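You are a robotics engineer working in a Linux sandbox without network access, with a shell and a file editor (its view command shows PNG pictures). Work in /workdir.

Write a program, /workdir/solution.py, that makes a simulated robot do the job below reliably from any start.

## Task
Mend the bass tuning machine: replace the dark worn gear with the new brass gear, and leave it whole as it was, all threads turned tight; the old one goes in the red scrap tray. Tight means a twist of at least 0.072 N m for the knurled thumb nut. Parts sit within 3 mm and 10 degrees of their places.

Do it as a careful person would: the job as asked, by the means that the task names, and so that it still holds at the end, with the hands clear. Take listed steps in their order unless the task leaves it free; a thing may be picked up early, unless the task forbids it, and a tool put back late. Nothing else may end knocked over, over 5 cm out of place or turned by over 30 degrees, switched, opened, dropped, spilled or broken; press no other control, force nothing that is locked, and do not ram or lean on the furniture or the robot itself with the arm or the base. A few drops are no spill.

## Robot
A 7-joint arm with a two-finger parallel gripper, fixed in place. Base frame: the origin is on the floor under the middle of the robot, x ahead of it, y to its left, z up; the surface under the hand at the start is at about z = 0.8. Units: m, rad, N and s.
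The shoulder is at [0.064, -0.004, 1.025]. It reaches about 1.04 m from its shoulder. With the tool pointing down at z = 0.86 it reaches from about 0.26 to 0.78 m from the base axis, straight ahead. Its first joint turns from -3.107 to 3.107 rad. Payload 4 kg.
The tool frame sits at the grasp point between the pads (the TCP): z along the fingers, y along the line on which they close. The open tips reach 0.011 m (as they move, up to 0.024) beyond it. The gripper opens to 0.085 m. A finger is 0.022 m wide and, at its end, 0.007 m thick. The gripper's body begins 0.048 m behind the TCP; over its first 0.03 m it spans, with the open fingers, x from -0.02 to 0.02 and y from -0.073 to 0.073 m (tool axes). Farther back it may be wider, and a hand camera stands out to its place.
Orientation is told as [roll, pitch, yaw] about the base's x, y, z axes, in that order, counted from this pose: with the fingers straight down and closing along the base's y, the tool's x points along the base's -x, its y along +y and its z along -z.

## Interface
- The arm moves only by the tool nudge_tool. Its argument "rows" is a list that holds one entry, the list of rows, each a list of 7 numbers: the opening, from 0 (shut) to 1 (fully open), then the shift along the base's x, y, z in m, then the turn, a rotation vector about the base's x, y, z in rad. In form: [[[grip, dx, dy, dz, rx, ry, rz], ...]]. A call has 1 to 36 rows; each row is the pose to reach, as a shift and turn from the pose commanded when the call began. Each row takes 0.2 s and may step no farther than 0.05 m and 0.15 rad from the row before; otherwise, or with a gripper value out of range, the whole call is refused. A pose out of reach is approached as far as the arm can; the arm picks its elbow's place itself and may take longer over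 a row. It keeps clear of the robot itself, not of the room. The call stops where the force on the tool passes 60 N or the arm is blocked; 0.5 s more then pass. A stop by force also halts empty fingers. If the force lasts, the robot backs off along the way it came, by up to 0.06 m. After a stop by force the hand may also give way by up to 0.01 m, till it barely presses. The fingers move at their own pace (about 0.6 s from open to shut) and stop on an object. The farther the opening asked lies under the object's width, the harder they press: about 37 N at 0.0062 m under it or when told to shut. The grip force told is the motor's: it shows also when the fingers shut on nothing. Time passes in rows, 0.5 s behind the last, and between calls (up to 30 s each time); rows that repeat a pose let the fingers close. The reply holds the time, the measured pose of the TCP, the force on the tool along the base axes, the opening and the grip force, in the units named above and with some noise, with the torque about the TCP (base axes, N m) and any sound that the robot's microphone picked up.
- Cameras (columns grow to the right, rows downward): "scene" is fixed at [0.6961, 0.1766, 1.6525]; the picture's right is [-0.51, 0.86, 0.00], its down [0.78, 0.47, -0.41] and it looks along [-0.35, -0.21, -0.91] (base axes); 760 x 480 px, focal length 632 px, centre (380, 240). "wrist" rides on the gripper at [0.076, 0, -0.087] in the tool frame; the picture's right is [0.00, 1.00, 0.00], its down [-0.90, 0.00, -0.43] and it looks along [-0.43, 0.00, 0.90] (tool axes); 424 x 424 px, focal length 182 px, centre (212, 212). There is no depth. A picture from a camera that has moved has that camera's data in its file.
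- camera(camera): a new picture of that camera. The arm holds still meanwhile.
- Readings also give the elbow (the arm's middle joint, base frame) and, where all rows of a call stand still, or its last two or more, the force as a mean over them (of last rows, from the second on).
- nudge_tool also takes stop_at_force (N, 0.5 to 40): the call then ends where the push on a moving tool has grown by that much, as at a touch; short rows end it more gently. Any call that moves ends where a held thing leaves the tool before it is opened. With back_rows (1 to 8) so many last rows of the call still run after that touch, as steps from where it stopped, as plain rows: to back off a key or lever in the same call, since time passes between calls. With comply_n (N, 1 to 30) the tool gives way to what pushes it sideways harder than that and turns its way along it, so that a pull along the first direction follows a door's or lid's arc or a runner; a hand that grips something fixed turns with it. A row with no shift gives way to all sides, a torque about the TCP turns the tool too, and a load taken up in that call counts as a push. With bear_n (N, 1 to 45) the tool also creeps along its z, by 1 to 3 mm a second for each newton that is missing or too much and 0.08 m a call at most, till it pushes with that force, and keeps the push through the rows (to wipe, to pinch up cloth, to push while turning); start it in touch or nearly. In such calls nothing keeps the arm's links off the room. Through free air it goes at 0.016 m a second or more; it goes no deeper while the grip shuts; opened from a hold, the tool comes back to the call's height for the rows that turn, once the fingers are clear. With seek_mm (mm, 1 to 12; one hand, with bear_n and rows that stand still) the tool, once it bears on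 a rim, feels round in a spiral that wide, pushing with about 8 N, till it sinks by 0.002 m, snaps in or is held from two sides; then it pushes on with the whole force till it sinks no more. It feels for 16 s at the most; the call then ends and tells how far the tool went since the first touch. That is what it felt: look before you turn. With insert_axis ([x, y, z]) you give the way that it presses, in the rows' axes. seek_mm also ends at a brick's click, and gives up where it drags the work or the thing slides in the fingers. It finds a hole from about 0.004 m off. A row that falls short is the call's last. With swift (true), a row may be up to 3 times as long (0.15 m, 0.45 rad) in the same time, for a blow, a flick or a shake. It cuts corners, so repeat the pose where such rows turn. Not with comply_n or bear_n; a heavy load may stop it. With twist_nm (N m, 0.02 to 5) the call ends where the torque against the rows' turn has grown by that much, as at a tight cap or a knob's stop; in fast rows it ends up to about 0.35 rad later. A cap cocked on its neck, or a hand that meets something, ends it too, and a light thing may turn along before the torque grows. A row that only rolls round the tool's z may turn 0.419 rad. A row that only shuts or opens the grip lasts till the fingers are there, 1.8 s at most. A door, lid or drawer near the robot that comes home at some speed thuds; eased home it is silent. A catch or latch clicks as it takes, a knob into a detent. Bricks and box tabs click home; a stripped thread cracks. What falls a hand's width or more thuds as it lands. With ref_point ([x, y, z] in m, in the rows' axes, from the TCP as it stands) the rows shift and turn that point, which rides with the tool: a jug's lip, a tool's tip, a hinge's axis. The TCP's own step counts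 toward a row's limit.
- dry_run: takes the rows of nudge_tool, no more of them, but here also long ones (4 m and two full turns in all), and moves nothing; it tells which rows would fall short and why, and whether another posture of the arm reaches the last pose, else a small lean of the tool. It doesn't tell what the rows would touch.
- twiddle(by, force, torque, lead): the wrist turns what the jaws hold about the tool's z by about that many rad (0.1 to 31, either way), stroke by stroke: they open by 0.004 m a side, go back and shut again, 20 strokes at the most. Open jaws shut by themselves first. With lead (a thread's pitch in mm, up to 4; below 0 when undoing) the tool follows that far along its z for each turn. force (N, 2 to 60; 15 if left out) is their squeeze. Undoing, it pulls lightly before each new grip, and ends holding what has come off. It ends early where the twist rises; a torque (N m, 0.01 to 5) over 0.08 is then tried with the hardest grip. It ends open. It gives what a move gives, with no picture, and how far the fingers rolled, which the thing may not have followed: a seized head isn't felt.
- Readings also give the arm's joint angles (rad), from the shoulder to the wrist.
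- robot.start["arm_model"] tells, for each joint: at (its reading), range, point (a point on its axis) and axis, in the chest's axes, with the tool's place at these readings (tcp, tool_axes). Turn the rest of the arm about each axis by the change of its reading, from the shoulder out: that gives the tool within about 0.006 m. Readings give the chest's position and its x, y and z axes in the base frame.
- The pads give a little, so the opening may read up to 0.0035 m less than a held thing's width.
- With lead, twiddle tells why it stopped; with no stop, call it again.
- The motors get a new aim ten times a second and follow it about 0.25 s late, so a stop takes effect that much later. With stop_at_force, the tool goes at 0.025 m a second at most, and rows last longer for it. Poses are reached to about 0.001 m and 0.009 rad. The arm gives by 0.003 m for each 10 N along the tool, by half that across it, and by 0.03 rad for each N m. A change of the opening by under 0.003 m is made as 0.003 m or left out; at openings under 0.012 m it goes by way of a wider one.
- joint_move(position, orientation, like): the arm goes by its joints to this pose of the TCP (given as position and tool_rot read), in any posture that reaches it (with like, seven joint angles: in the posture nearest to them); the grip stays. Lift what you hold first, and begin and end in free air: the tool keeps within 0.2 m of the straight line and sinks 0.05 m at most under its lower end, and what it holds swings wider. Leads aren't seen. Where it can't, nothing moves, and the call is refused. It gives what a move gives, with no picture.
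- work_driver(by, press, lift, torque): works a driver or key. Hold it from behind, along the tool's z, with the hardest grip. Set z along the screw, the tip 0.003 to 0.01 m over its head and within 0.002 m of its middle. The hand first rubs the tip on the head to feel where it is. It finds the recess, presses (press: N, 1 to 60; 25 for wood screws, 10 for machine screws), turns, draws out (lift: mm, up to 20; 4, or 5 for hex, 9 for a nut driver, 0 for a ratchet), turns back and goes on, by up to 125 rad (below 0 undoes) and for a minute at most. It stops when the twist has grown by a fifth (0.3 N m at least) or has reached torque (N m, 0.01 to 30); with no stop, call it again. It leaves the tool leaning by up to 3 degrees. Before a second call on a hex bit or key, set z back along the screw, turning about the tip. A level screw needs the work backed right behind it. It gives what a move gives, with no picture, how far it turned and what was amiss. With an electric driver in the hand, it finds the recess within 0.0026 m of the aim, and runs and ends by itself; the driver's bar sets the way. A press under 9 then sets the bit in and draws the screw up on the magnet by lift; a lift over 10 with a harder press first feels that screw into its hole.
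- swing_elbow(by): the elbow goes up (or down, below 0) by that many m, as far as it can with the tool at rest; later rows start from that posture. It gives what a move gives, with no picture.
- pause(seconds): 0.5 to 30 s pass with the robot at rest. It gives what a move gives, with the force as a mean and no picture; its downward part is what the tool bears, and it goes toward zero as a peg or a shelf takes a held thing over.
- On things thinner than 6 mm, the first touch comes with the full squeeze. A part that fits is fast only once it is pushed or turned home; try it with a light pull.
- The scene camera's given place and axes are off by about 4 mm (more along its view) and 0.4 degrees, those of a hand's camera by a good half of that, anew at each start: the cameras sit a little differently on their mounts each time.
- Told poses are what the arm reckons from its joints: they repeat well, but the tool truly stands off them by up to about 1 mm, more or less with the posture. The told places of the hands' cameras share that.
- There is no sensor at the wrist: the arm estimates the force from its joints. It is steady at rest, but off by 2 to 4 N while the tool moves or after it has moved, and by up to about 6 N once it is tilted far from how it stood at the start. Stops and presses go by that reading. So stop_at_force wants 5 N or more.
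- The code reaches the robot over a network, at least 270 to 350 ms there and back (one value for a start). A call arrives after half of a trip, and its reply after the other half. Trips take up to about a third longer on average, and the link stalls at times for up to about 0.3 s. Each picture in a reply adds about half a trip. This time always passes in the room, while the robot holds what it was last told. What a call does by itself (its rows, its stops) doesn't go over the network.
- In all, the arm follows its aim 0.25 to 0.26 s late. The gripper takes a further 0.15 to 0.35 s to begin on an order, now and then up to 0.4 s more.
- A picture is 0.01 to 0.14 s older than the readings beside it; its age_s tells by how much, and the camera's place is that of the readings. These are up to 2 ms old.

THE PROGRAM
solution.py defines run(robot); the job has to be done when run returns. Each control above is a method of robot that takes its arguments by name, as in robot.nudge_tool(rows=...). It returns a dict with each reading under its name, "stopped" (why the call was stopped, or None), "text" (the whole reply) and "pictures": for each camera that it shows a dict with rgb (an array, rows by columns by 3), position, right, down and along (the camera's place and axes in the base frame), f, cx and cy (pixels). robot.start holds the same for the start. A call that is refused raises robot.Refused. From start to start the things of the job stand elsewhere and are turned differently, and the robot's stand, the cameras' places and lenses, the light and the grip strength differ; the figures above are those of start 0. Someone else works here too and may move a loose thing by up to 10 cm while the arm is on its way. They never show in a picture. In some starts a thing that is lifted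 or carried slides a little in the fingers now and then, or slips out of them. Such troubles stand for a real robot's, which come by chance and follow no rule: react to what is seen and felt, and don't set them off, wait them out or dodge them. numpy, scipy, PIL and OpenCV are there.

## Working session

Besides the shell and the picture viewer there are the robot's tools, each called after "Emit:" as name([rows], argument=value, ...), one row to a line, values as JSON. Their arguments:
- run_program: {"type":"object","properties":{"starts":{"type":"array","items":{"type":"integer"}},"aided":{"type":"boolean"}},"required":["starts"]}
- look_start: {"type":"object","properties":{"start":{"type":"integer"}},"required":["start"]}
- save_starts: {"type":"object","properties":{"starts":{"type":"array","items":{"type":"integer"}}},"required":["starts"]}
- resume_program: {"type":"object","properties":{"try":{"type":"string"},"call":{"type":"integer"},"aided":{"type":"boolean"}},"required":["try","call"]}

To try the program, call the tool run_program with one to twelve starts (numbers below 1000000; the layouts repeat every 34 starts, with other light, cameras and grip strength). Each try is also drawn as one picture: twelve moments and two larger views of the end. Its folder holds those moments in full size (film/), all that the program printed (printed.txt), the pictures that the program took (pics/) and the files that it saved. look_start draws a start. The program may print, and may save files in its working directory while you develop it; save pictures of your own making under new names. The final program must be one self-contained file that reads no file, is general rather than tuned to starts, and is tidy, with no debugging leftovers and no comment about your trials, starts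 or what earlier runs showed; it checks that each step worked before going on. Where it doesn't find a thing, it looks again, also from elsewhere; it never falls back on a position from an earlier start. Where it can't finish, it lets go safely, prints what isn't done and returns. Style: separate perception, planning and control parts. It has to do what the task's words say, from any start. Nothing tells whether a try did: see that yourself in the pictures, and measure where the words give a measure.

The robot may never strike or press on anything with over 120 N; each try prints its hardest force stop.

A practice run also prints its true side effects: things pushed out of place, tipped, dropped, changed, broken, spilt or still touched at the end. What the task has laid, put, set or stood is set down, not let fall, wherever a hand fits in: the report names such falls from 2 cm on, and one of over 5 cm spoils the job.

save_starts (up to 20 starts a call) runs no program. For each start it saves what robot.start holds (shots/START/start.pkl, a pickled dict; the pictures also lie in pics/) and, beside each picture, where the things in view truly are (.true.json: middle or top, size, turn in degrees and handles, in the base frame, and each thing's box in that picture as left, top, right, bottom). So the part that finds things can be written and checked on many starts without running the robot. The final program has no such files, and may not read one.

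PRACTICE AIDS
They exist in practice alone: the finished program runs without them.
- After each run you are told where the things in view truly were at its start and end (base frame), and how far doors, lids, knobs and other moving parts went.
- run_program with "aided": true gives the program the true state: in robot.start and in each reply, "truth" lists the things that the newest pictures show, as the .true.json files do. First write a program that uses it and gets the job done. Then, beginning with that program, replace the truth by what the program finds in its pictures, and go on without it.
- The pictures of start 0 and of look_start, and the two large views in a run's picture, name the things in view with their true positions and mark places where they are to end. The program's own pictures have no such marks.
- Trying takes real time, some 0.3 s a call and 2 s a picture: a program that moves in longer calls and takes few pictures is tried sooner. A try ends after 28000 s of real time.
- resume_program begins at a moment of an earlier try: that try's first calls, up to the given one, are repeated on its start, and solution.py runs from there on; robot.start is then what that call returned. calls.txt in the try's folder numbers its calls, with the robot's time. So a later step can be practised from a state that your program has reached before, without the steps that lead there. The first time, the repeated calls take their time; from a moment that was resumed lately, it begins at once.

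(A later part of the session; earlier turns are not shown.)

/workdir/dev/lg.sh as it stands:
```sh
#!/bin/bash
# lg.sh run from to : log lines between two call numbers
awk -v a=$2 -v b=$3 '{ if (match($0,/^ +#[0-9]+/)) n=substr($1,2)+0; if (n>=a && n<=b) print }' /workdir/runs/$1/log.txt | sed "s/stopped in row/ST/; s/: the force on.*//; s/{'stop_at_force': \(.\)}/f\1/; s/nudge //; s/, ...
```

```bash
cd /workdir; cat src/d_control.py
```

```text
# ======================================================================================
# Control
# ======================================================================================

THREAD_PITCH_MM = 0.8
TIGHT_NM = 0.17         # well over the 0.072 N m asked for, well under what harms the thread
TRAVEL = 0.105          # TCP height over the bench at which a held part clears everything
OVERHEAD = TRAVEL + CAMERA_UP
ATTEMPTS = 6


class Failure(Exception):
    """The job can't go on."""


class Dropped(Exception):
    """The part is not, or no longer, between the fingers."""


class Arm:
    """Moves the hand to absolute poses and watches over what it holds."""

    def __init__(self, robot):
        self.robot = robot
        self.reading = robot.start
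        self.opening = FULL_OPENING
        self.held = None
        self._take_measured_pose()

    @property
    def position(self):
        return np.array(self.reading['position'], float)

    @property
    def measured(self):
        rotation = Rotation.from_euler('xyz', self.reading['tool_rot'])
        up = rotation.apply([0, 0, 1])
        lean = np.array([-up[1], up[0]]) / np.sinc(np.arccos(min(up[2], 1.0)) / np.pi)
        yaw = (Rotation.from_rotvec([*lean, 0]).inv() * rotation).as_rotvec()[2]
        by_joint = easy_yaw(self.position) + self.reading['joint angles'][6]
        return Pose(self.position, by_joint + wrap(yaw - by_joint), lean)

    def _take_measured_pose(self):
        self.aim = self.measured
        self._calls = 1

    def move(self, goal=None, opening=None, step=0.035, hold=0, **options):
        """Go to a pose on an arc about the arm's base; returns why it was stopped, if it was."""
        start = self.aim
        if goal is None:
            goal = start
        elif goal.yaw != start.yaw:
            goal = replace(goal, yaw=easy_yaw(goal.xy) + wrap(goal.yaw - easy_yaw(goal.xy)))
        if opening is not None:
            self.opening = opening
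        path = self._path(start, goal, step)
        path += path[-1:] * hold
        batch = 36 if abs(goal.yaw - start.yaw) < 2.5 else 18
        for first in range(0, len(path), batch):
            poses = path[first:first + batch]
            undo = self.aim.rotation.inv()
            rows = [[self.opening / FULL_OPENING, *(pose.position - self.aim.position),
                     *(pose.rotation * undo).as_rotvec()] for pose in poses]
            self.reading = self.robot.nudge_tool(rows=[np.array(rows).tolist()], **options)
            if self.reading['stopped'] or 'bear_n' in options:
                self._take_measured_pose()
                break
            # Rows count from the commanded pose, which isn't told: track it through the readings.
            self._calls = min(self._calls + 1, 4)
            drift = (self.position - poses[-1].position) / self._calls
            self.aim = replace(poses[-1], position=poses[-1].position + drift)
        self._check_hold()
        return self.reading['stopped']

    @staticmethod
    def _path(start, goal, step):
        a, b = (np.r_[np.linalg.norm(p.xy - SHOULDER[:2]), azimuth(p.xy), p.position[2], p.yaw, p.lean]
                for p in (start, goal))
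        change = b - a
        length = np.linalg.norm(change[:3] * [1, max(a[0], b[0]), 1])
        turn = abs(change[3]) + np.linalg.norm(change[4:])
        count = int(max(1, np.ceil(length / step), np.ceil(turn / 0.14)))
        return [Pose(at_height(SHOULDER[:2] + q[0] * unit(q[1]), q[2]), q[3], q[4:])
                for q in np.linspace(a, b, count + 1)[1:]]

    def _check_hold(self):
        if self.held is None:
            return
        left = 'left the tool' in (self.reading['stopped'] or '')
        if left or self.reading['gripper_width'] < self.held.width - 0.012:
            self.held = None
            raise Dropped

    def go(self, goal, opening=None):
        """Move through free air; anything in the way is a failure."""
        for _ in range(2):
            stopped = self.move(goal, opening)
            if np.linalg.norm(self.position - goal.position) < 0.006:
                return
        raise Failure(f'the arm did not get to {np.round(goal.position, 3)}: {stopped}')

    def feel(self, goal, force=5):
        """Creep toward a pose; True if something was touched on the way."""
        return bool(self.move(goal, step=0.002, hold=1, stop_at_force=force))

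    def set_opening(self, opening):
        self.move(opening=opening, hold=3)

    def grip(self, part):
        self.set_opening(0.0)
        self.held = part
        self._check_hold()

    def release(self, room=ELBOW_ROOM):
        width, self.held = self.reading['gripper_width'], None
        self.set_opening(min(width + room, FULL_OPENING))

    def twiddle(self, **options):
        self.reading = self.robot.twiddle(**options)
        self.opening = self.reading['gripper_width']
        self._take_measured_pose()
        return self.reading['stopped'] or '', self.reading['fingers rolled']

    def wait(self, seconds):
        self.reading = self.robot.pause(seconds=seconds)


class Job:
    """The repair, step by step."""

    def __init__(self, robot):
        self.robot = robot
        self.arm = Arm(robot)
        self.machine = None
        self.mount_error = np.zeros(6)
        self.tray = None                # where the tray was last seen
        self.last_seen = {}             # part -> where it last lay off the post
        self.on_post = {NUT, WASHER, OLD_GEAR}
        self.in_hand_offset = np.zeros(2)

    def steps(self):
        return [('find the tuning machine', self.find_machine),
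                ('find the brass gear and the scrap tray', self.take_stock),
                ('take off the thumb nut', lambda: self.take_off(NUT, self.park)),
                ('take off the washer', lambda: self.take_off(WASHER, self.park)),
                ('put the worn gear in the scrap tray', lambda: self.take_off(OLD_GEAR, self.scrap)),
                ('fit the brass gear', lambda: self.fit(NEW_GEAR)),
                ('fit the washer', lambda: self.fit(WASHER)),
                ('fit the thumb nut and turn it tight', lambda: self.fit(NUT))]

    # ---- Getting about and looking ----

    @property
    def bench(self):
        return self.machine.bench if self.machine else NOMINAL_BENCH

    @property
    def work_yaw(self):
        """The yaw at which the fingers close along the worm, clear of it."""
        return self.machine.heading + np.pi

    def rise(self):
        aim, z = self.arm.aim, self.bench + TRAVEL
        lacking = (z - aim.position[2]) / aim.up[2]
        if lacking > 0.003:
            self.arm.move(aim.backed_off(min(0.035, lacking)), step=0.005)
        if lacking > 0.035:
            top = aim.backed_off(lacking)
            self.arm.go(top if in_reach(top) else reaching(top.xy, z, top.yaw))

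    def travel(self, pose, opening=None):
        self.rise()
        self.arm.go(pose, opening)

    def over_post(self, opening=None):
        self.travel(reaching(self.machine.post, self.bench + TRAVEL, self.work_yaw), opening)

    def look(self, camera='wrist'):
        picture = self.robot.camera(camera=camera)['pictures'][camera]
        return View(picture, self.mount_error, True) if camera == 'wrist' else View(picture)

    def look_down_on(self, xy, yaw=None):
        self.travel(camera_over(xy, self.bench + OVERHEAD, yaw))
        return self.look()

    def survey(self):
        """Ever more pictures of the bench: from the scene camera, and from the hand at several places."""
        yield self.look('scene')
        if self.machine:
            places = self.machine.to_world([(-0.08, 0), (-0.05, -0.2), (-0.05, 0.2), (0.08, -0.1),
                                            (-0.18, -0.1), (-0.18, 0.15)])
        else:
            places = SHOULDER[:2] + 0.55 * unit(azimuth(self.arm.position) * 0.3
                                                + np.array([0, 0.55, 1.1, -0.55, -1.1]))
        for xy in places:
            pose = camera_over(xy, self.bench + (0.27 if self.machine else 0.36))
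            if in_reach(pose):
                self.travel(pose)
                yield self.look()
                yield self.look('scene')

    # ---- Finding things ----

    def find_machine(self):
        for view in self.survey():
            for guess in spot_machines(view, NOMINAL_BENCH, SHOULDER[:2] + [0.25, 0], 0.75):
                if in_reach(upright(guess.post, NOMINAL_BENCH + 0.09, 0.0)) and self.confirm_machine(guess):
                    return
        raise Failure('the tuning machine is nowhere to be seen')

    def confirm_machine(self, guess):
        """Measure the machine from above and by touch, which also calibrates the wrist camera."""
        side = np.sign(self.arm.aim.yaw - easy_yaw(self.arm.aim.xy)) or 1.0
        first_yaw = easy_yaw(guess.post) + side * np.pi / 2
        self.travel(camera_over(guess.post, max(self.arm.position[2] + CAMERA_UP - 0.1, guess.bench + 0.26),
                                first_yaw), FULL_OPENING)
        views = [self.look_down_on(guess.post, yaw=first_yaw)]
        nearer = spot_machines(views[0], guess.bench, guess.post, 0.03)
        if not nearer:
            return False
        guess = nearer[0]
        views += [self.look_down_on(guess.post, yaw=first_yaw - side * turn) for turn in (np.pi / 2, np.pi)]
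        machine, _, share = max((measure_machine(views, replace(guess, heading=guess.heading + flip))
                                 for flip in (0.0, np.pi)), key=lambda fit: fit[2])
        if share < 0.8:
            return False
        self.machine = machine
        bench = machine.bench + self.feel_stack(NUT.top - 0.015) - NUT.top
        if abs(bench - machine.bench) > 0.012:
            raise Failure('no thumb nut can be felt on the post')
        self.machine, self.mount_error, _ = measure_machine(views, replace(machine, bench=bench))
        return True

    def feel_stack(self, lowest=OLD_GEAR.seat - 0.003):
        """How high over the bench the parts on the post reach, felt on both sides of the stud."""
        self.over_post()
        self.arm.set_opening(0.012)
        self.arm.feel(upright(self.machine.post, self.bench + lowest + TIP_REACH, self.work_yaw))
        return self.arm.position[2] - TIP_REACH - self.bench

    def take_stock(self):
        self.find_tray()
        self.find_loose(NEW_GEAR)

    def find_tray(self):
        """Look down on the tray; returns the picture and the tray's outline."""
        def guesses():
            if self.tray is not None:
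                yield self.tray
            for view in self.survey():
                yield from spot_trays(view, self.machine)

        for xy in guesses():
            for _ in range(3):
                pose = camera_over(xy, self.bench + 0.2, self.work_yaw)
                if not in_reach(pose) or self.machine.to_local(xy)[0] > 0.16:
                    break
                self.travel(pose)
                view = self.look()
                outline = measure_tray(view, self.machine, xy)
                if outline is None:
                    break
                middle = (outline.min(0) + outline.max(0)) / 2
                if np.linalg.norm(middle - xy) < 0.02:
                    self.tray = middle
                    return view, outline
                xy = middle
        raise Failure('the scrap tray is nowhere to be seen')

    def loose_rings(self, view, part, centre, half, least):
        """Sightings of the part, leaving out the stack on the post and its known look-alike."""
        twin = self.last_seen.get({WASHER: NUT, NUT: WASHER}.get(part))
        return [s for s in spot_rings(view, part, centre, half, self.bench + part.height, least)
                if np.any(np.abs(self.machine.to_local(s.xy)) > BLOCK[:2])
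                and (twin is None or np.linalg.norm(s.xy - twin) > 0.014)]

    def find_loose(self, part):
        """Look down on a part that lies off the post; returns the picture and the sighting."""
        def guesses():
            if part in self.last_seen:
                yield self.last_seen[part]
            for view in self.survey():
                sightings = self.loose_rings(view, part, self.machine.to_world((-0.07, 0)), 0.36, 0.75)
                yield from (s.xy for s in sightings[:2])

        tried = []
        for xy in guesses():
            if any(np.linalg.norm(xy - other) < 0.02 for other in tried):
                continue
            for _ in range(3):
                if not in_reach(camera_over(xy, self.bench + OVERHEAD)) or self.machine.to_local(xy)[0] > 0.2:
                    break
                tried.append(xy)
                view = self.look_down_on(xy)
                sightings = self.loose_rings(view, part, xy, 0.11, 0.8)
                if not sightings:
                    break
                best = max(sightings, key=lambda s: s.score - np.linalg.norm(s.xy - xy))
                if np.linalg.norm(best.xy - xy) < 0.02:
                    best = measure_ring(view, part, best)
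                    self.last_seen[part] = best.xy
                    return view, best
                xy = best.xy
        raise Failure(f'the {part.name} is nowhere to be seen')

    # ---- Taking and putting down ----

    def take(self, part, for_post=False):
        if part in self.on_post:
            self.take_from_post(part)
        else:
            self.pick_up(part, for_post)

    def take_from_post(self, part):
        top = self.feel_stack()
        if top < part.seat + 0.003:
            self.on_post.discard(part)
            raise Dropped
        underside = self.bench + max(top - part.height, part.seat)
        pose = upright(self.machine.post, underside + GRIP_HEIGHT, self.work_yaw)
        self.arm.move(pose.at(self.arm.position[2] + 0.004))
        self.arm.set_opening(part.width + ELBOW_ROOM)
        if self.arm.feel(pose) and self.arm.position[2] > pose.position[2] + 0.002:
            raise Dropped
        if part is NUT:
            self.undo_nut(pose)
        self.arm.grip(part)
        self.on_post.discard(part)
        self.arm.move(self.arm.aim.at(self.bench + TRAVEL), step=0.004)

    def undo_nut(self, pose):
        undone = 0.0
        for _ in range(8):
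            stopped, rolled = self.arm.twiddle(by=-25.0, lead=-THREAD_PITCH_MM, force=20)
            if 'come off' in stopped:
                return
            if 'hold nothing' in stopped:
                raise Dropped
            undone = min(undone - rolled * THREAD_PITCH_MM / 2000 / np.pi, 0.005)
            self.arm.move(replace(pose.at(pose.position[2] + undone), yaw=self.arm.aim.yaw))
        raise Failure('the thumb nut does not come off')

    def pick_up(self, part, for_post):
        """Take a loose part; for the post, set it down and take it anew till the grip is true."""
        opening = part.width + ELBOW_ROOM
        for attempt in range(ATTEMPTS):
            view, sighting = self.find_loose(part)
            obstacles = find_obstacles(view, self.machine, sighting.xy, 0.11)
            grasp = plan_grasp(part, sighting, obstacles)
            if grasp is None:
                raise Failure(f'the hand finds no room round the {part.name}')
            high = grasp.pose.backed_off(TRAVEL - GRIP_HEIGHT)
            self.travel(high if in_reach(high) else reaching(high.xy, high.position[2], high.yaw), opening)
            self.arm.go(grasp.pose.backed_off(0.04))
            if self.arm.feel(grasp.pose.backed_off(0.02)):
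                continue
            view = self.look()
            again = spot_rings(view, part, sighting.xy, 0.012, sighting.top[2], 0.6)
            if not again:
                continue
            shift = measure_ring(view, part, again[0]).xy - sighting.xy
            if np.linalg.norm(shift) > 0.003 + 0.002 * attempt:
                continue
            shift = shift / 2 if np.linalg.norm(shift) < 0.002 else np.zeros(2)
            pose = replace(grasp.pose, position=grasp.pose.position + [*shift, 0])
            self.arm.feel(pose.backed_off(-0.005))
            rest = self.arm.position[2] + TIP_GAP - pose.position[2]
            if rest > 0.008:
                continue
            self.arm.move(pose.at(pose.position[2] + max(rest, -0.001)), hold=1)
            self.arm.grip(part)
            self.in_hand_offset = turned(sighting.xy + shift - self.arm.position[:2], -self.arm.aim.yaw)
            del self.last_seen[part]
            self.rise()
            if grasp.true_to_post or not for_post:
                return
            self.park(part, keep_lean=grasp.pose)
        raise Failure(f'the {part.name} could not be picked up')

    def park(self, part, keep_lean=None):
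        """Set the held part down flat on a free piece of the bench."""
        tilt = keep_lean.lean @ unit(keep_lean.yaw + np.pi / 2) if keep_lean else 0.0
        avoid = list(self.last_seen.values())
        for v in (0.0, -0.12, 0.12):
            zone = self.machine.to_world((-0.11, v))
            view = self.look_down_on(zone, self.work_yaw)
            xy = plan_parking(view, self.machine, find_obstacles(view, self.machine, zone, 0.3), avoid)
            if xy is None:
                continue
            pose = grasp_pose(xy, self.bench, self.work_yaw, tilt)
            self.travel(pose.at(self.bench + TRAVEL))
            self.arm.go(pose.at(pose.position[2] + 0.035))
            self.arm.feel(pose.at(pose.position[2] - 0.006))
            if self.arm.position[2] > pose.position[2] + 0.007:
                avoid.append(xy)
                continue
            self.arm.release()
            self.last_seen[part] = xy
            self.rise()
            return
        raise Failure(f'there is no free place to set the {part.name} down')

    def scrap(self, part):
        """Lay the held gear in the tray, and see that it lies there."""
        for _ in range(ATTEMPTS):
            view, outline = self.find_tray()
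            pose = plan_scrapping(outline, find_obstacles(view, self.machine, self.tray, 0.15), self.machine)
            if pose is None:
                raise Failure('the hand finds no way into the scrap tray')
            gear = pose.backed_off(-GRIP_HEIGHT).xy
            self.travel(reaching(pose.xy, self.bench + TRAVEL, pose.yaw))
            self.arm.go(pose.at(self.bench + 0.075))
            if not tray_still_there(self.look(), self.machine, outline):
                continue
            over_floor = pose.position[2] - GRIP_HEIGHT < self.bench + (TRAY_FLOOR + TRAY_RIM) / 2
            self.arm.feel(pose.at(pose.position[2] - 0.005 * over_floor))
            if self.arm.position[2] > pose.position[2] + 0.006:
                continue
            self.arm.release(0.006)
            self.arm.move(self.arm.aim.at(self.bench + 0.075), step=0.005)
            self.last_seen[part] = gear
            if not self.lies_in_tray(part):
                raise Dropped
            return
        raise Failure('the worn gear could not be laid in the scrap tray')

    def lies_in_tray(self, part):
        view, outline = self.find_tray()
        z = self.bench + TRAY_FLOOR + part.height
        return any(depth_inside(outline, s.xy) > 0.005 for s in spot_rings(view, part, self.tray, 0.07, z, 0.45))

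    def after_drop(self, part):
        """Let a lost part come to rest, and note where to look for it first."""
        near_post = np.linalg.norm(self.arm.position[:2] - self.machine.post) < 0.04
        self.last_seen.setdefault(part, self.arm.position[:2])
        self.arm.wait(1.5)
        if self.arm.position[2] > self.bench + TRAVEL - 0.005 or self.arm.reading['gripper_width'] < 0.012:
            self.arm.set_opening(part.width + ELBOW_ROOM)
        self.rise()
        if near_post and self.feel_stack() > part.seat + 0.003:
            self.on_post.add(part)
            del self.last_seen[part]
        else:
            self.on_post.discard(part)

    def take_off(self, part, put_away):
        for _ in range(ATTEMPTS):
            try:
                self.take(part)
                put_away(part)
                return
            except Dropped:
                self.after_drop(part)
        raise Failure(f'the {part.name} keeps getting away')

    # ---- Putting the machine together ----

    def fit(self, part):
        for _ in range(ATTEMPTS):
            try:
                if part in self.on_post:
                    if abs(self.feel_stack() - part.top) < 0.0012 and part is not NUT:
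                        return
                    self.take_from_post(part)
                    self.park(part)
                self.pick_up(part, for_post=True)
                if not self.slide_on(part):
                    self.park(part)
                    continue
                self.on_post.add(part)
                if part is NUT:
                    self.tighten_nut()
                else:
                    self.arm.release()
                if abs(self.feel_stack() - part.top) < 0.0012:
                    return
            except Dropped:
                self.after_drop(part)
        raise Failure(f'the {part.name} does not go home on the post')

    def seen_in_hand(self, part):
        """Where the held part's middle is from the TCP (in the hand's level axes), and its turn."""
        self.travel(upright(self.machine.to_world((-0.04, 0)), self.bench + TRAVEL, self.work_yaw))
        view, pose = self.look(), self.arm.measured
        sightings = spot_rings(view, part, pose.xy, 0.009, pose.position[2] - GRIP_HEIGHT + part.height, 0.4)
        if not sightings:
            return self.in_hand_offset, 0.0
        sighting = measure_ring(view, part, sightings[0])
        offset = turned(sighting.xy - pose.xy, -pose.yaw)
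        if abs(offset[0] - self.in_hand_offset[0]) < 0.0015:
            offset = (offset + self.in_hand_offset) / 2
        return offset, wrap(sighting.turn - pose.yaw, np.pi / 2) if part.square else 0.0

    def slide_on(self, part):
        """Push the held part down the post (the nut: onto its thread); False if it won't go."""
        offset, turn = self.seen_in_hand(part)
        if abs(turn) > 0.2:
            return False
        yaw = self.work_yaw - turn
        xy = self.machine.post - turned([offset[0], 0.0], yaw)
        home = self.bench + part.seat + GRIP_HEIGHT + (0.0055 if part is NUT else 0.0)
        self.travel(upright(xy, self.bench + TRAVEL - 0.002, yaw))
        self.arm.feel(upright(xy, home - 0.006, yaw), force=6)
        for twist in (0.0, 0.08, -0.16, 0.24):
            if self.arm.position[2] < home + 0.002:
                return True
            if part.square:
                self.arm.move(replace(self.arm.aim, yaw=self.arm.aim.yaw + twist))
            self.arm.move(hold=1, bear_n=8, seek_mm=3)
            self.arm.feel(self.arm.aim.at(home - 0.006), force=6)
        return self.arm.position[2] < home + 0.002

    def tighten_nut(self):
        self.arm.held = None
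        z, lowest = self.arm.position[2], self.bench + NUT.seat + GRIP_HEIGHT + 0.002
        for _ in range(8):
            stopped, rolled = self.arm.twiddle(by=25.0, lead=THREAD_PITCH_MM, force=20, torque=TIGHT_NM)
            if 'hold nothing' in stopped:
                raise Dropped
            if 'torque asked' in stopped:
                return
            z = max(z - rolled * THREAD_PITCH_MM / 2000 / np.pi, lowest)
            self.arm.move(upright(self.machine.post, z, self.arm.aim.yaw))
        raise Failure('the thumb nut does not get tight')

    # ---- Ending ----

    def stand_clear(self):
        """Set down whatever is still held and take the hand away."""
        if self.arm.held:
            try:
                self.park(self.arm.held)
            except (Failure, Dropped):
                self.arm.held = None
                self.arm.feel(self.arm.aim.at(self.bench + TIP_REACH))
                self.arm.release()
        self.rise()
        xy = self.machine.to_world((-0.15, 0)) if self.machine else self.arm.aim.xy
        self.travel(reaching(xy, self.bench + 0.22, easy_yaw(xy)), FULL_OPENING)


def run(robot):
    job = Job(robot)
    steps = job.steps()
    try:
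        while steps:
            steps[0][1]()
            steps.pop(0)
        print('Done: the brass gear is in, the nut is tight and the worn gear lies in the tray.')
    except (Failure, robot.Refused) as trouble:
        print(f'Stopped: {trouble}. Not done: ' + '; '.join(name for name, _ in steps) + '.')
    try:
        job.stand_clear()
    except (Failure, robot.Refused) as trouble:
        print(f'The hand could not be taken clear: {trouble}.')
```

```bash
cd /workdir; dev/lg.sh 014_start9 128 165 260
```

```text
    #128  t 456.5 [0.5549,0.0184,0.8605] [0.003,0.001,-3.105] F [0.5,0.3,0.1] w 0.0166 32.8   
    #129  t 457.7 [0.5549,0.0188,0.9064] [0.003,0.0,-3.105] F [-0.6,0.5,-0.6] w 0.0166 33.0   
>> slide_on [thumb nut]
>>> seen_in_hand [thumb nut]
    #130  t 459.1 [0.6241,0.0201,0.9047] [0.004,0.001,-3.138] F [0.7,0.1,-0.9] w 0.0166 33.1   
    #131 SHOT21 wrist old[0.703,0.174,0.808]/-90/0 new[0.665,0.02,0.849]/-180/0 washer[0.665,0.02,0.856]/-100/0 nut[0.624,0.02,0.887]/-114/2 tray[0.714,0.163,0.81]/-59/0
  = spot_rings [S([0.6211 0.0191 0.8905] 0 0.95)]
  = measure_ring S([0.6216 0.0195 0.8905] 0 0.95)
  = seen_in_hand [[0.0025 0.0006] 0.0000]
    #132  t 460.8 [0.6668,0.0196,0.9027] [0.004,0.001,-3.138] F [-0.1,1.4,-1.3] w 0.0166 33.1   
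    #133 f6 t 463.6 [0.6671,0.0196,0.8899] [0.004,0.001,-3.138] F [-0.4,-0.1,0.0] w 0.0166 32.9  ST 10
  = slide_on True
>> tighten_nut []
    #134 twidd {'by': 25.0,'lead': 0.8,'force': 20,'torque': 0.17} t 485.1 [0.6676,0.0202,0.8885] [0.002,0.0,-3.14] F [0.2,0.6,-0.1] w 0.0048 32.9 3.142 the grip shut on nothing 
    #135  t 486.6 [0.6651,0.0195,0.8897] [0.002,0.001,-3.14] F [0.4,1.1,0.6] w 0.0051 0.2   
    #136 twidd {'by': 25.0,'lead': 0.8,'force': 20,'torque': 0.17} t 557.6 [0.6637,0.0202,0.8916] [0.005,-0.002,1.859] F [0.3,0.5,-0.5] w 0.0099 0.1 8.325 it turns too hard,or the strokes slip,at about 0.15 N m 
    #137  t 558.6 [0.6646,0.0198,0.8878] [0.005,-0.002,1.859] F [0.2,0.7,-0.1] w 0.0099 0.1   
    #138 twidd {'by': 25.0,'lead': 0.8,'force': 20,'torque': 0.17} t 595.9 [0.6656,0.0212,0.8877] [0.003,0.007,1.089] F [0.0,0.0,0.9] w 0.0115 0.0 4.381 the twist at the wrist rose to the torque asked for 
>> feel_stack []
    #139  t 597.5 [0.6656,0.0213,0.9063] [0.002,0.007,1.089] F [0.3,0.0,-0.6] w 0.0115 0.0   
    #140  t 601.3 [0.6648,0.0195,0.9052] [0.004,0.0,-3.135] F [0.0,0.1,0.5] w 0.0115 0.0   
    #141  t 602.9 [0.6647,0.0198,0.9054] [0.004,0.0,-3.138] F [0.1,-0.1,0.5] w 0.0115 0.0   
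    #142 f5 t 606.8 [0.6647,0.0196,0.8834] [0.004,0.0,-3.138] F [0.6,0.6,0.4] w 0.0115 0.1  ST 15
  = feel_stack 0.0591
>> feel_stack []
    #143  t 608.6 [0.6645,0.0198,0.9058] [0.004,0.001,-3.138] F [0.1,0.3,-0.4] w 0.0115 0.0   
    #144  t 609.6 [0.6644,0.0199,0.9056] [0.004,0.0,-3.138] F [0.6,0.4,-0.5] w 0.0115 0.1   
    #145  t 611.2 [0.6645,0.0198,0.9058] [0.004,0.0,-3.138] F [0.6,0.3,-0.3] w 0.0115 0.1   
    #146 f5 t 614.9 [0.6642,0.0193,0.8833] [-0.002,0.0,-3.138] F [0.6,0.4,0.6] w 0.0115 0.0  ST 14
  = feel_stack 0.0590
>> take_from_post [thumb nut]
>>> feel_stack []
    #147  t 616.7 [0.6645,0.0198,0.9054] [-0.002,0.002,-3.136] F [1.2,-0.4,-1.2] w 0.0115 0.0   
    #148  t 617.7 [0.6644,0.0195,0.9053] [-0.002,0.002,-3.138] F [1.0,-0.4,-1.1] w 0.0115 0.0   
    #149  t 619.3 [0.6644,0.0195,0.9054] [-0.002,0.002,-3.138] F [1.1,-0.4,-1.1] w 0.0115 0.0   
    #150 f5 t 623.1 [0.6646,0.0194,0.8834] [-0.002,0.0,-3.138] F [0.3,0.4,0.8] w 0.0115 0.1  ST 15
  = feel_stack 0.0591
!! take_from_post Dropped()
>> after_drop [thumb nut]
    #151 pause {'seconds': 1.5} t 625.5 [0.6647,0.0194,0.8835] [-0.002,0.002,-3.138] F [0.5,0.5,0.6] w 0.0115 0.0   
    #152  t 627.5 [0.6647,0.0194,0.8836] [-0.002,0.002,-3.138] F [0.7,0.5,0.0] w 0.0288 0.1   
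    #153  t 629.3 [0.6646,0.02,0.9054] [-0.002,0.002,-3.136] F [-0.1,-0.2,-1.4] w 0.0288 0.0   
>>> feel_stack []
    #154  t 630.3 [0.6644,0.0196,0.9052] [-0.002,0.002,-3.138] F [-0.1,-0.3,-1.5] w 0.0288 0.1   
    #155  t 632.3 [0.6645,0.0196,0.9052] [-0.002,0.002,-3.138] F [0.0,-0.1,-1.5] w 0.0115 0.0   
    #156 f5 t 636.0 [0.6647,0.0195,0.8835] [-0.002,0.0,-3.138] F [-0.1,0.2,-0.2] w 0.0115 0.1  ST 14
  = feel_stack 0.0592
>> pick_up [thumb nut]
>>> find_loose [thumb nut]
    #157  t 637.8 [0.664,0.0196,0.9054] [-0.002,0.002,-3.138] F [0.3,-0.4,-1.1] w 0.0115 0.0   
    #158  t 639.2 [0.5879,0.0168,0.9065] [-0.002,0.002,-3.112] F [1.0,0.0,-0.1] w 0.0115 0.1   
    #159 SHOT22 wrist old[0.703,0.174,0.808]/-90/0 new[0.665,0.02,0.849]/-180/0 washer[0.665,0.02,0.856]/-100/0 nut[0.906,-0.031,0.805]/127/0 tray[0.714,0.163,0.81]/-59/0
  = spot_rings []
    #160 SHOT23 scene old[0.703,0.174,0.808]/-90/0 new[0.665,0.02,0.849]/-180/0 washer[0.665,0.02,0.856]/-100/0 nut[0.906,-0.031,0.805]/127/0 tray[0.714,0.163,0.81]/-59/0
  = spot_rings [S([ 0.9065 -0.0405  0.8116] 0 1.00) S([ 0.8385 -0.1935  0.8116] 0 0.84) S([ 0.8465 -0.2465  0.8116] 0 0.80)]
    #161  t 643.3 [0.7641,-0.1754,0.9045] [0.0,0.098,2.897] F [0.9,-0.8,-1.3] w 0.0115 0.0   
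    #162 SHOT24 wrist old[0.703,0.174,0.808]/-90/0 nut[0.906,-0.031,0.805]/127/0
  = spot_rings []
    #163  t 647.0 [0.5083,0.0168,0.984] [0.007,0.003,-3.108] F [1.5,-0.5,-0.1] w 0.0115 0.1   
    #164 SHOT25 wrist old[0.703,0.174,0.808]/-90/0 new[0.665,0.02,0.849]/-180/0 washer[0.665,0.02,0.856]/-100/0 nut[0.906,-0.031,0.805]/127/0 tray[0.714,0.163,0.81]/-59/0
  = spot_rings []
    #165 SHOT26 scene old[0.703,0.174,0.808]/-90/0 new[0.665,0.02,0.849]/-180/0 washer[0.665,0.02,0.856]/-100/0 nut[0.906,-0.031,0.805]/127/0 tray[0.714,0.163,0.81]/-59/0
  = spot_rings [S([ 0.9065 -0.0405  0.8116] 0 1.00) S([ 0.8385 -0.1935  0.8116] 0 0.84) S([ 0.8465 -0.2465  0.8116] 0 0.80)]
```

```bash
cd /workdir; dev/lg.sh 014_start8 14 110 200
```

```text
    #14  t 29.8 [0.609,0.1996,0.9138] [0.001,0.0,3.142] F [-0.8,-1.2,-1.6] w 0.0126 0.0   
    #15 SHOT5 wrist tray[0.677,0.195,0.81]/-79/0
  = measure_tray <26>
  = find_tray [<26>]
>> find_loose [brass gear]
    #16 SHOT6 scene old[0.665,-0.08,0.848]/-90/0 new[0.555,-0.119,0.805]/-30/0 nut[0.665,-0.08,0.864]/-90/0 tray[0.677,0.195,0.81]/-79/0
  = spot_rings [S([ 0.5633 -0.1199  0.8092] 0 1.00)]
    #17  t 34.5 [0.4891,-0.1029,0.9046] [-0.002,0.003,2.911] F [0.5,0.4,-2.4] w 0.0126 0.0   
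    #18 SHOT7 wrist old[0.665,-0.08,0.848]/-90/0 new[0.555,-0.119,0.805]/-30/0 nut[0.665,-0.08,0.864]/-90/0 tray[0.677,0.195,0.81]/-79/0
  = spot_rings [S([ 0.5543 -0.1189  0.8092] 0 1.00)]
  = measure_ring S([ 0.5547 -0.1185  0.8092] -30 1.00)
  = find_loose [S([ 0.5547 -0.1185  0.8092] -30 1.00)]
> take_off [thumb nut]
>> take_from_post [thumb nut]
>>> feel_stack []
    #19  t 37.1 [0.6645,-0.0788,0.9046] [0.004,-0.002,3.142] F [-0.2,0.3,0.8] w 0.0126 0.0   
    #20  t 38.7 [0.6643,-0.0791,0.9051] [0.005,0.003,3.14] F [-1.0,-0.4,0.1] w 0.0126 0.1   
    #21 f5 t 41.4 [0.6636,-0.0803,0.8939] [0.004,0.003,3.14] F [-1.1,1.0,1.0] w 0.0126 0.0  ST 9
  = feel_stack 0.0700
    #22  t 42.4 [0.6654,-0.0792,0.8975] [-0.003,0.0,3.14] F [0.0,0.7,-2.4] w 0.0126 0.1   
    #23  t 44.4 [0.6652,-0.0792,0.8974] [-0.003,0.0,3.14] F [0.0,0.6,-2.4] w 0.0292 0.1   
    #24 f5 t 46.8 [0.6642,-0.0796,0.8875] [-0.003,-0.002,3.14] F [0.4,0.2,1.1] w 0.0292 0.1  ST 7
!! take_from_post Dropped()
>> after_drop [thumb nut]
    #25 pause {'seconds': 1.5} t 49.1 [0.6642,-0.0796,0.8876] [-0.003,-0.002,3.14] F [0.4,0.2,1.2] w 0.0292 0.2   
    #26  t 50.7 [0.6643,-0.08,0.9054] [-0.003,0.0,3.142] F [0.2,0.4,-3.3] w 0.0292 0.1   
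>>> feel_stack []
    #27  t 51.7 [0.6643,-0.0801,0.905] [-0.004,-0.002,-3.133] F [1.9,-0.3,-2.5] w 0.0292 0.0   
    #28  t 53.8 [0.6643,-0.0801,0.9049] [-0.004,-0.002,-3.133] F [1.9,-0.3,-2.5] w 0.0126 0.1   
    #29 f5 t 55.7 [0.665,-0.0801,0.8977] [-0.004,-0.002,-3.135] F [0.1,0.0,2.0] w 0.0126 0.1  ST 6
  = feel_stack 0.0738
>> take_from_post [thumb nut]
>>> feel_stack []
    #30  t 56.9 [0.6645,-0.0802,0.9056] [-0.004,-0.002,-3.133] F [1.0,1.6,-1.0] w 0.0126 0.1   
    #31  t 57.9 [0.6641,-0.0795,0.9059] [0.003,0.003,3.14] F [1.7,0.5,-1.3] w 0.0126 0.1   
    #32  t 59.6 [0.664,-0.0794,0.9056] [0.003,0.003,3.14] F [1.7,0.4,-1.3] w 0.0126 0.1   
    #33 f5 t 62.0 [0.6642,-0.0797,0.8939] [0.003,0.003,3.14] F [-0.3,1.3,1.4] w 0.0126 0.2  ST 8
  = feel_stack 0.0700
    #34  t 63.0 [0.6642,-0.0799,0.8976] [0.003,0.003,3.14] F [0.0,1.1,-0.4] w 0.0126 0.1   
    #35  t 65.2 [0.6644,-0.0801,0.8977] [-0.004,-0.002,3.14] F [0.4,0.4,-1.6] w 0.0292 0.1   
    #36 f5 t 67.6 [0.6644,-0.0796,0.8846] [-0.004,-0.002,3.14] F [0.7,1.7,0.2] w 0.0292 0.0   
>>> undo_nut [P([ 0.6643 -0.0799  0.8844] 3.14 [0. 0.])]
    #37 twidd {'by': -25.0,'lead': -0.8,'force': 20} t 143.2 [0.6648,-0.0803,0.8873] [0.005,-0.005,0.0] F [-0.1,1.5,-1.0] w 0.0281 0.1 -15.708  
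    #38  t 144.3 [0.6642,-0.0794,0.8864] [0.0,0.002,0.0] F [1.3,-0.4,-2.8] w 0.0281 0.0   
    #39 twidd {'by': -25.0,'lead': -0.8,'force': 20} t 212.8 [0.6652,-0.0803,0.8868] [0.002,-0.003,-0.178] F [-0.4,-1.1,-1.7] w 0.0278 0.1 -12.392  
    #40  t 213.8 [0.6647,-0.0792,0.8883] [0.002,-0.003,-0.178] F [-0.1,-2.2,-2.0] w 0.0278 0.2   
    #41 twidd {'by': -25.0,'lead': -0.8,'force': 20} t 281.0 [0.6637,-0.08,0.8951] [-0.01,-0.003,-0.18] F [0.7,0.4,-2.8] w 0.0181 26.2 -12.566 it has come off its thread and is still held 
    #42  t 282.6 [0.6636,-0.08,0.895] [-0.01,-0.003,-0.18] F [0.8,0.5,-2.8] w 0.0181 25.6   
    #43  t 284.0 [0.6641,-0.0798,0.9045] [-0.01,-0.003,-0.18] F [0.0,1.5,-2.9] w 0.0181 25.9   
>> park [thumb nut]
    #44  t 288.4 [0.5121,-0.0812,0.9051] [0.002,-0.002,-2.602] F [1.2,1.0,-1.1] w 0.0181 26.1   
    #45  t 290.0 [0.4784,-0.0798,0.9052] [0.0,-0.002,-3.134] F [3.5,0.1,-2.4] w 0.0181 25.7   
    #46 SHOT8 wrist old[0.665,-0.08,0.848]/-90/0 new[0.555,-0.119,0.805]/-30/0 nut[0.479,-0.08,0.885]/-91/0 tray[0.677,0.195,0.81]/-79/0
  = plan_parking [ 0.5543 -0.0299]
    #47  t 291.9 [0.5548,-0.0301,0.9055] [0.002,-0.002,-3.136] F [1.3,1.0,-0.6] w 0.0181 25.5   
    #48  t 293.1 [0.5544,-0.0301,0.8599] [0.0,0.0,-3.134] F [-0.3,0.9,-1.8] w 0.0181 25.9   
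    #49 f5 t 295.7 [0.5546,-0.0305,0.8473] [0.0,0.0,-3.134] F [2.2,-0.6,-0.3] w 0.0181 25.7  ST 9
    #50  t 298.1 [0.5543,-0.0304,0.8819] [0.0,0.0,-3.134] F [1.4,1.3,-1.9] w 0.0181 26.3   
    #51  t 299.2 [0.5546,-0.0297,0.905] [0.0,-0.002,-3.134] F [1.2,-0.1,-1.3] w 0.0181 26.0   
    #52  t 301.3 [0.4782,-0.2,0.905] [-0.002,0.001,3.14] F [2.8,1.2,-0.2] w 0.0181 25.8   
    #53 SHOT9 wrist old[0.665,-0.08,0.848]/-90/0 new[0.555,-0.119,0.805]/-30/0 nut[0.478,-0.2,0.884]/-92/0
  = plan_parking [ 0.5744 -0.2099]
    #54  t 303.3 [0.5746,-0.2092,0.9045] [0.0,-0.001,3.14] F [-0.6,-0.9,-2.0] w 0.0181 26.3   
    #55  t 304.6 [0.5738,-0.2093,0.8604] [0.0,-0.001,3.14] F [2.3,0.5,0.7] w 0.0181 26.1   
    #56 f5 t 309.5 [0.5743,-0.2096,0.8259] [-0.002,-0.001,3.14] F [1.2,-1.2,1.3] w 0.0181 25.7  ST 20
    #57  t 311.9 [0.5744,-0.2096,0.8259] [0.0,-0.001,3.14] F [1.5,-1.3,0.9] w 0.0289 0.1   
    #58  t 314.3 [0.5743,-0.2099,0.8611] [0.0,0.001,3.14] F [2.0,0.8,-0.8] w 0.0289 0.0   
    #59  t 315.6 [0.5742,-0.2102,0.9054] [0.0,-0.001,3.14] F [1.2,0.9,-0.4] w 0.0289 0.0   
> take_off [washer]
>> take_from_post [washer]
>>> feel_stack []
    #60  t 317.4 [0.6644,-0.0807,0.905] [0.003,-0.002,3.138] F [0.3,-1.2,-0.9] w 0.0289 0.1   
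    #61  t 319.4 [0.6642,-0.0799,0.9051] [0.0,-0.002,3.14] F [0.7,0.5,-3.3] w 0.0118 0.1   
    #62 f5 t 321.0 [0.6642,-0.08,0.9005] [0.0,-0.002,3.14] F [3.1,0.5,-0.4] w 0.0118 0.1  ST 4
  = feel_stack 0.0766
    #63  t 322.0 [0.6644,-0.0798,0.9056] [0.0,0.0,3.14] F [3.0,-1.0,-2.5] w 0.0118 0.0   
    #64  t 323.9 [0.6644,-0.0798,0.9053] [0.0,-0.002,3.14] F [3.1,-1.0,-2.5] w 0.03 0.1   
    #65 f5 t 325.6 [0.6642,-0.0798,0.9002] [0.0,-0.002,3.14] F [0.5,-0.1,0.5] w 0.03 0.1  ST 4
!! take_from_post Dropped()
>> after_drop [washer]
    #66 pause {'seconds': 1.5} t 327.9 [0.6642,-0.0798,0.9003] [0.0,-0.002,3.14] F [0.5,-0.1,0.5] w 0.03 0.0   
    #67  t 329.5 [0.6642,-0.0798,0.9003] [0.0,-0.002,3.14] F [0.5,-0.2,0.5] w 0.03 0.1   
    #68  t 330.5 [0.6638,-0.0799,0.9053] [0.0,-0.002,3.14] F [-0.8,0.0,-2.6] w 0.03 0.1   
>>> feel_stack []
    #69  t 331.6 [0.6639,-0.0799,0.9052] [0.0,-0.002,3.14] F [-0.7,0.1,-2.6] w 0.03 0.1   
    #70  t 333.6 [0.6654,-0.0801,0.9054] [0.007,0.003,3.14] F [-0.6,0.6,0.0] w 0.0118 0.0   
    #71 f5 t 337.3 [0.6642,-0.0798,0.8833] [0.007,0.003,3.14] F [0.4,1.5,1.8] w 0.0118 0.1  ST 14
  = feel_stack 0.0594
>> take_from_post [washer]
>>> feel_stack []
    #72  t 339.1 [0.6647,-0.0798,0.9049] [0.007,0.003,3.14] F [0.2,0.2,-2.6] w 0.0118 0.0   
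    #73  t 340.1 [0.6648,-0.0798,0.9049] [0.0,0.0,-3.135] F [-0.6,0.2,-2.2] w 0.0118 0.2   
    #74  t 341.7 [0.6647,-0.0799,0.9048] [0.0,0.0,-3.135] F [-0.7,0.2,-2.2] w 0.0118 0.1   
    #75 f5 t 344.3 [0.6641,-0.0803,0.8913] [0.0,-0.002,-3.135] F [-0.1,0.4,-1.0] w 0.0118 0.0  ST 9
  = feel_stack 0.0674
    #76  t 345.3 [0.664,-0.0796,0.8956] [-0.005,0.007,3.14] F [1.5,2.0,-2.2] w 0.0118 0.1   
    #77  t 347.3 [0.664,-0.0796,0.8958] [-0.005,0.007,3.14] F [1.5,1.9,-2.1] w 0.03 0.1   
    #78 f5 t 349.4 [0.6642,-0.0797,0.8867] [-0.005,0.007,3.14] F [3.5,1.3,1.6] w 0.03 0.1   
    #79  t 351.6 [0.6643,-0.0801,0.8868] [-0.004,0.007,3.14] F [3.5,-1.2,2.2] w 0.0048 26.5   
!! take_from_post Dropped()
>> after_drop [washer]
    #80 pause {'seconds': 1.5} t 353.9 [0.6643,-0.0801,0.8868] [-0.004,0.007,3.14] F [3.5,-1.8,2.2] w 0.0048 25.7   
    #81  t 355.9 [0.6643,-0.0797,0.8868] [-0.004,0.007,3.14] F [3.1,-0.1,1.6] w 0.0296 0.1   
    #82  t 357.6 [0.6643,-0.0797,0.9051] [-0.004,0.007,3.14] F [-0.9,0.4,-2.5] w 0.0296 0.1   
>>> feel_stack []
    #83  t 358.6 [0.6643,-0.0797,0.905] [-0.004,0.007,3.14] F [-0.8,0.4,-2.6] w 0.0296 0.0   
    #84  t 360.6 [0.6643,-0.0797,0.9051] [-0.004,0.007,3.14] F [-0.8,0.3,-2.6] w 0.0115 0.0   
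    #85 f5 t 364.3 [0.6645,-0.0796,0.8831] [-0.003,0.005,3.14] F [1.3,1.2,0.8] w 0.0115 0.0  ST 14
  = feel_stack 0.0592
>> take_from_post [washer]
>>> feel_stack []
    #86  t 366.1 [0.6645,-0.0798,0.9049] [-0.003,0.007,3.14] F [1.2,-0.8,-2.6] w 0.0115 0.1   
    #87  t 367.1 [0.6643,-0.08,0.9051] [0.0,-0.002,3.14] F [0.3,1.4,-2.1] w 0.0115 0.0   
    #88  t 368.8 [0.6643,-0.0801,0.9051] [0.0,0.0,3.14] F [0.3,1.5,-2.1] w 0.0115 0.0   
    #89 f5 t 370.8 [0.6649,-0.08,0.8976] [0.0,0.0,3.14] F [0.6,-0.6,2.5] w 0.0115 0.0  ST 6
  = feel_stack 0.0737
    #90  t 371.8 [0.6639,-0.08,0.9021] [0.0,0.0,3.14] F [1.1,-0.4,-1.8] w 0.0115 0.0   
    #91  t 373.8 [0.6638,-0.0799,0.902] [0.0,0.0,-3.135] F [1.6,-0.9,-1.1] w 0.0296 0.0   
    #92 f5 t 375.8 [0.6641,-0.0798,0.8931] [0.0,-0.002,-3.135] F [-0.4,-1.4,-0.4] w 0.0296 0.0   
    #93  t 377.9 [0.6642,-0.0798,0.8932] [0.0,-0.002,-3.135] F [-0.4,-1.3,-0.4] w 0.0 20.7   
!! take_from_post Dropped()
>> after_drop [washer]
    #94 pause {'seconds': 1.5} t 380.2 [0.6642,-0.0798,0.8932] [0.0,-0.002,-3.135] F [-0.4,-1.4,-0.4] w 0.0 20.8   
    #95  t 382.3 [0.6642,-0.0797,0.8932] [0.0,-0.002,-3.135] F [-0.5,-1.3,-0.4] w 0.03 0.0   
    #96  t 383.7 [0.6638,-0.0796,0.9053] [0.0,0.0,-3.135] F [1.2,0.4,-2.2] w 0.03 0.0   
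>>> feel_stack []
    #97  t 384.8 [0.6637,-0.0796,0.9048] [0.0,-0.002,-3.135] F [1.3,0.4,-2.2] w 0.03 0.0   
    #98  t 386.8 [0.6637,-0.0796,0.9048] [0.0,-0.002,-3.135] F [1.2,0.4,-2.2] w 0.0118 0.0   
    #99 f5 t 389.2 [0.6644,-0.0797,0.8921] [0.0,-0.002,-3.135] F [-0.8,0.8,1.6] w 0.0118 0.0  ST 8
  = feel_stack 0.0682
>> take_from_post [washer]
>>> feel_stack []
    #100  t 390.7 [0.6641,-0.0796,0.9062] [0.0,0.0,-3.135] F [-1.2,0.4,-4.6] w 0.0118 0.0   
    #101  t 391.7 [0.6639,-0.0795,0.9047] [0.0,-0.002,3.14] F [-0.4,-1.1,-3.2] w 0.0118 0.1   
    #102  t 393.3 [0.6644,-0.0804,0.9048] [0.0,-0.002,3.14] F [0.3,0.4,-2.4] w 0.0118 0.0   
    #103 f5 t 396.7 [0.6638,-0.0798,0.8831] [0.0,-0.002,3.14] F [1.8,0.1,1.5] w 0.0118 0.0  ST 13
  = feel_stack 0.0592
    #104  t 397.8 [0.6655,-0.0803,0.8876] [0.0,0.0,3.14] F [1.6,0.1,-0.9] w 0.0118 0.0   
    #105  t 399.8 [0.6654,-0.0803,0.8873] [0.0,0.0,3.14] F [1.7,0.1,-0.9] w 0.03 0.0   
    #106 f5 t 401.8 [0.6639,-0.0798,0.8786] [0.0,-0.002,3.14] F [0.0,-0.6,1.9] w 0.03 0.0   
    #107  t 403.8 [0.6639,-0.0798,0.8787] [0.0,-0.002,3.14] F [0.6,0.4,1.7] w 0.0189 26.0   
    #108  t 406.1 [0.664,-0.0797,0.9055] [0.0,0.0,3.14] F [-0.3,2.3,-2.6] w 0.0189 26.2   
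>> park [washer]
    #109  t 408.1 [0.4778,-0.0803,0.9048] [0.0,0.002,3.14] F [2.0,-0.1,-1.8] w 0.0189 26.1   
    #110 SHOT10 wrist old[0.665,-0.08,0.849]/-90/0 new[0.555,-0.119,0.805]/-30/0 washer[0.48,-0.08,0.882]/-89/0 nut[0.574,-0.21,0.805]/-92/0 tray[0.677,0.195,0.81]/-79/0
  = plan_parking [ 0.5543 -0.0299]
```

```bash
cd /workdir; dev/lg.sh 014_start9 117 128 260; python dev/sm.py 014
```

```text
    #117 f5 t 436.4 [0.6641,0.0194,0.8833] [0.002,-0.002,-3.14] F [-0.2,-0.4,1.4] w 0.0125 0.1  ST 15
  = feel_stack 0.0590
> fit [thumb nut]
>> pick_up [thumb nut]
>>> find_loose [thumb nut]
    #118  t 438.2 [0.6644,0.0198,0.9056] [0.002,0.0,-3.14] F [-0.2,0.8,-0.9] w 0.0125 0.1   
    #119  t 440.2 [0.4783,0.0165,0.9054] [-0.005,0.008,-3.105] F [0.3,-0.4,0.2] w 0.0125 0.1   
    #120 SHOT19 wrist old[0.703,0.174,0.808]/-90/0 new[0.665,0.02,0.849]/-180/0 washer[0.665,0.02,0.856]/-100/0 nut[0.555,0.019,0.805]/-99/0
  = spot_rings [S([0.5545 0.0193 0.8116] 0 1.00)]
  = measure_ring S([0.5546 0.019  0.8116] 0 1.00)
  = find_loose [S([0.5546 0.019  0.8116] 0 1.00)]
  = plan_grasp G(P([0.5546 0.019  0.8258] 3.18 [ 0. -0.]) True)
    #121  t 442.2 [0.5547,0.0194,0.9052] [-0.005,0.002,-3.096] F [-0.1,0.2,-1.2] w 0.0285 0.0   
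    #122  t 443.4 [0.5551,0.0192,0.8662] [-0.005,0.005,-3.096] F [0.6,0.7,0.2] w 0.0285 0.0   
    #123 f5 t 446.6 [0.5547,0.0192,0.8457] [-0.005,0.005,-3.096] F [-0.3,0.4,0.0] w 0.0285 0.1   
    #124 SHOT20 wrist old[0.703,0.174,0.808]/-90/0 new[0.665,0.02,0.849]/-180/0 washer[0.665,0.02,0.856]/-100/0 nut[0.555,0.019,0.805]/-99/0
  = spot_rings [S([0.5546 0.019  0.8116] 0 1.00)]
  = measure_ring S([0.555  0.0189 0.8116] 0 1.00)
    #125 f5 t 450.8 [0.5548,0.019,0.8241] [-0.004,0.004,-3.096] F [0.5,1.0,1.2] w 0.0285 0.0  ST 14
    #126  t 452.0 [0.5551,0.0187,0.8252] [0.003,0.0,-3.105] F [0.6,0.9,-1.2] w 0.0285 0.0   
    #127  t 454.0 [0.5553,0.0186,0.8252] [0.003,0.0,-3.105] F [0.6,0.8,-1.3] w 0.0166 33.2   
    #128  t 456.5 [0.5549,0.0184,0.8605] [0.003,0.001,-3.105] F [0.5,0.3,0.1] w 0.0166 32.8   
014_start2 picks 4 trays 1 feel 70.5 70.0 59.4 53.5 53.4 59.6 70.2 | ih(1.1,0.1,0°) seek#94[brass] ih(1.3,-0.2) seek#128[washer] ih(0.5,0.1)
014_start3 picks 3 trays 1 feel 70.3 70.0 59.2 53.0 53.1 58.9 69.7 | ih(0.4,-0.2,1°) ih(1.6,-0.2) seek#113[washer] ih(1.3,0.0)
014_start5 picks 3 trays 1 feel 70.5 69.7 59.2 53.2 52.9 59.2 69.6 | ih(0.6,0.0,1°) ih(0.5,0.6) ih(0.9,-0.3)
014_start6 picks 4 trays 1 feel 70.2 70.0 59.2 53.3 53.2 59.1 69.9 | ih(2.1,0.1,1°) seek#111[brass] ih(0.5,0.4) ih(0.5,0.3)
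014_start8 picks 3 trays 3 feel 70.2 70.0 73.8 70.0 76.6 59.4 67.4 59.2 73.7 68.2 59.2 53.2 53.3 59.0 70.1 | drop#24 drop#65 drop#79 drop#93 ih(0.5,0.1,1°) ih(0.5,-0.0) ih(0.3,-0.1)
014_start9 picks 3 trays 1 feel 70.6 70.0 59.1 53.2 53.2 59.0 59.1 59.0 59.1 59.2 | ih(0.4,0.3,1°) ih(0.7,0.5) ih(2.5,0.6) drop#150 !! find_loose Failure('the thumb nut is nowhere to be seen') !! pick_up Failure('the thumb nut is nowhere to be seen') !! fit Failure('the thumb nut is nowhere to be seen')
014_start10 picks 6 trays 1 feel 70.4 70.0 59.3 53.3 53.3 59.3 70.0 | SLIP#32off [nut] drop#32 ih(0.7,0.4,1°) ih(1.3,0.1) ih(0.8,0.5)
014_start11 picks 3 trays 1 feel 70.2 70.2 59.3 53.2 53.1 59.2 70.0 | ih(-0.1,0.4,1°) ih(0.4,0.2) ih(1.7,1.2)
014_start14 picks 4 trays 1 feel 69.7 70.2 59.4 53.6 53.4 59.2 70.1 | SLIP#88fit [brass] drop#88 ih(2.4,1.6,1°) seek#107[brass] ih(0.5,0.4) ih(0.3,0.3)
014_start32 picks 4 trays 1 feel 70.3 70.0 59.3 53.3 53.1 59.3 69.9 | ih(0.9,0.3,2°) seek#94[brass] ih(0.2,-0.4) ih(-0.1,0.2)
```

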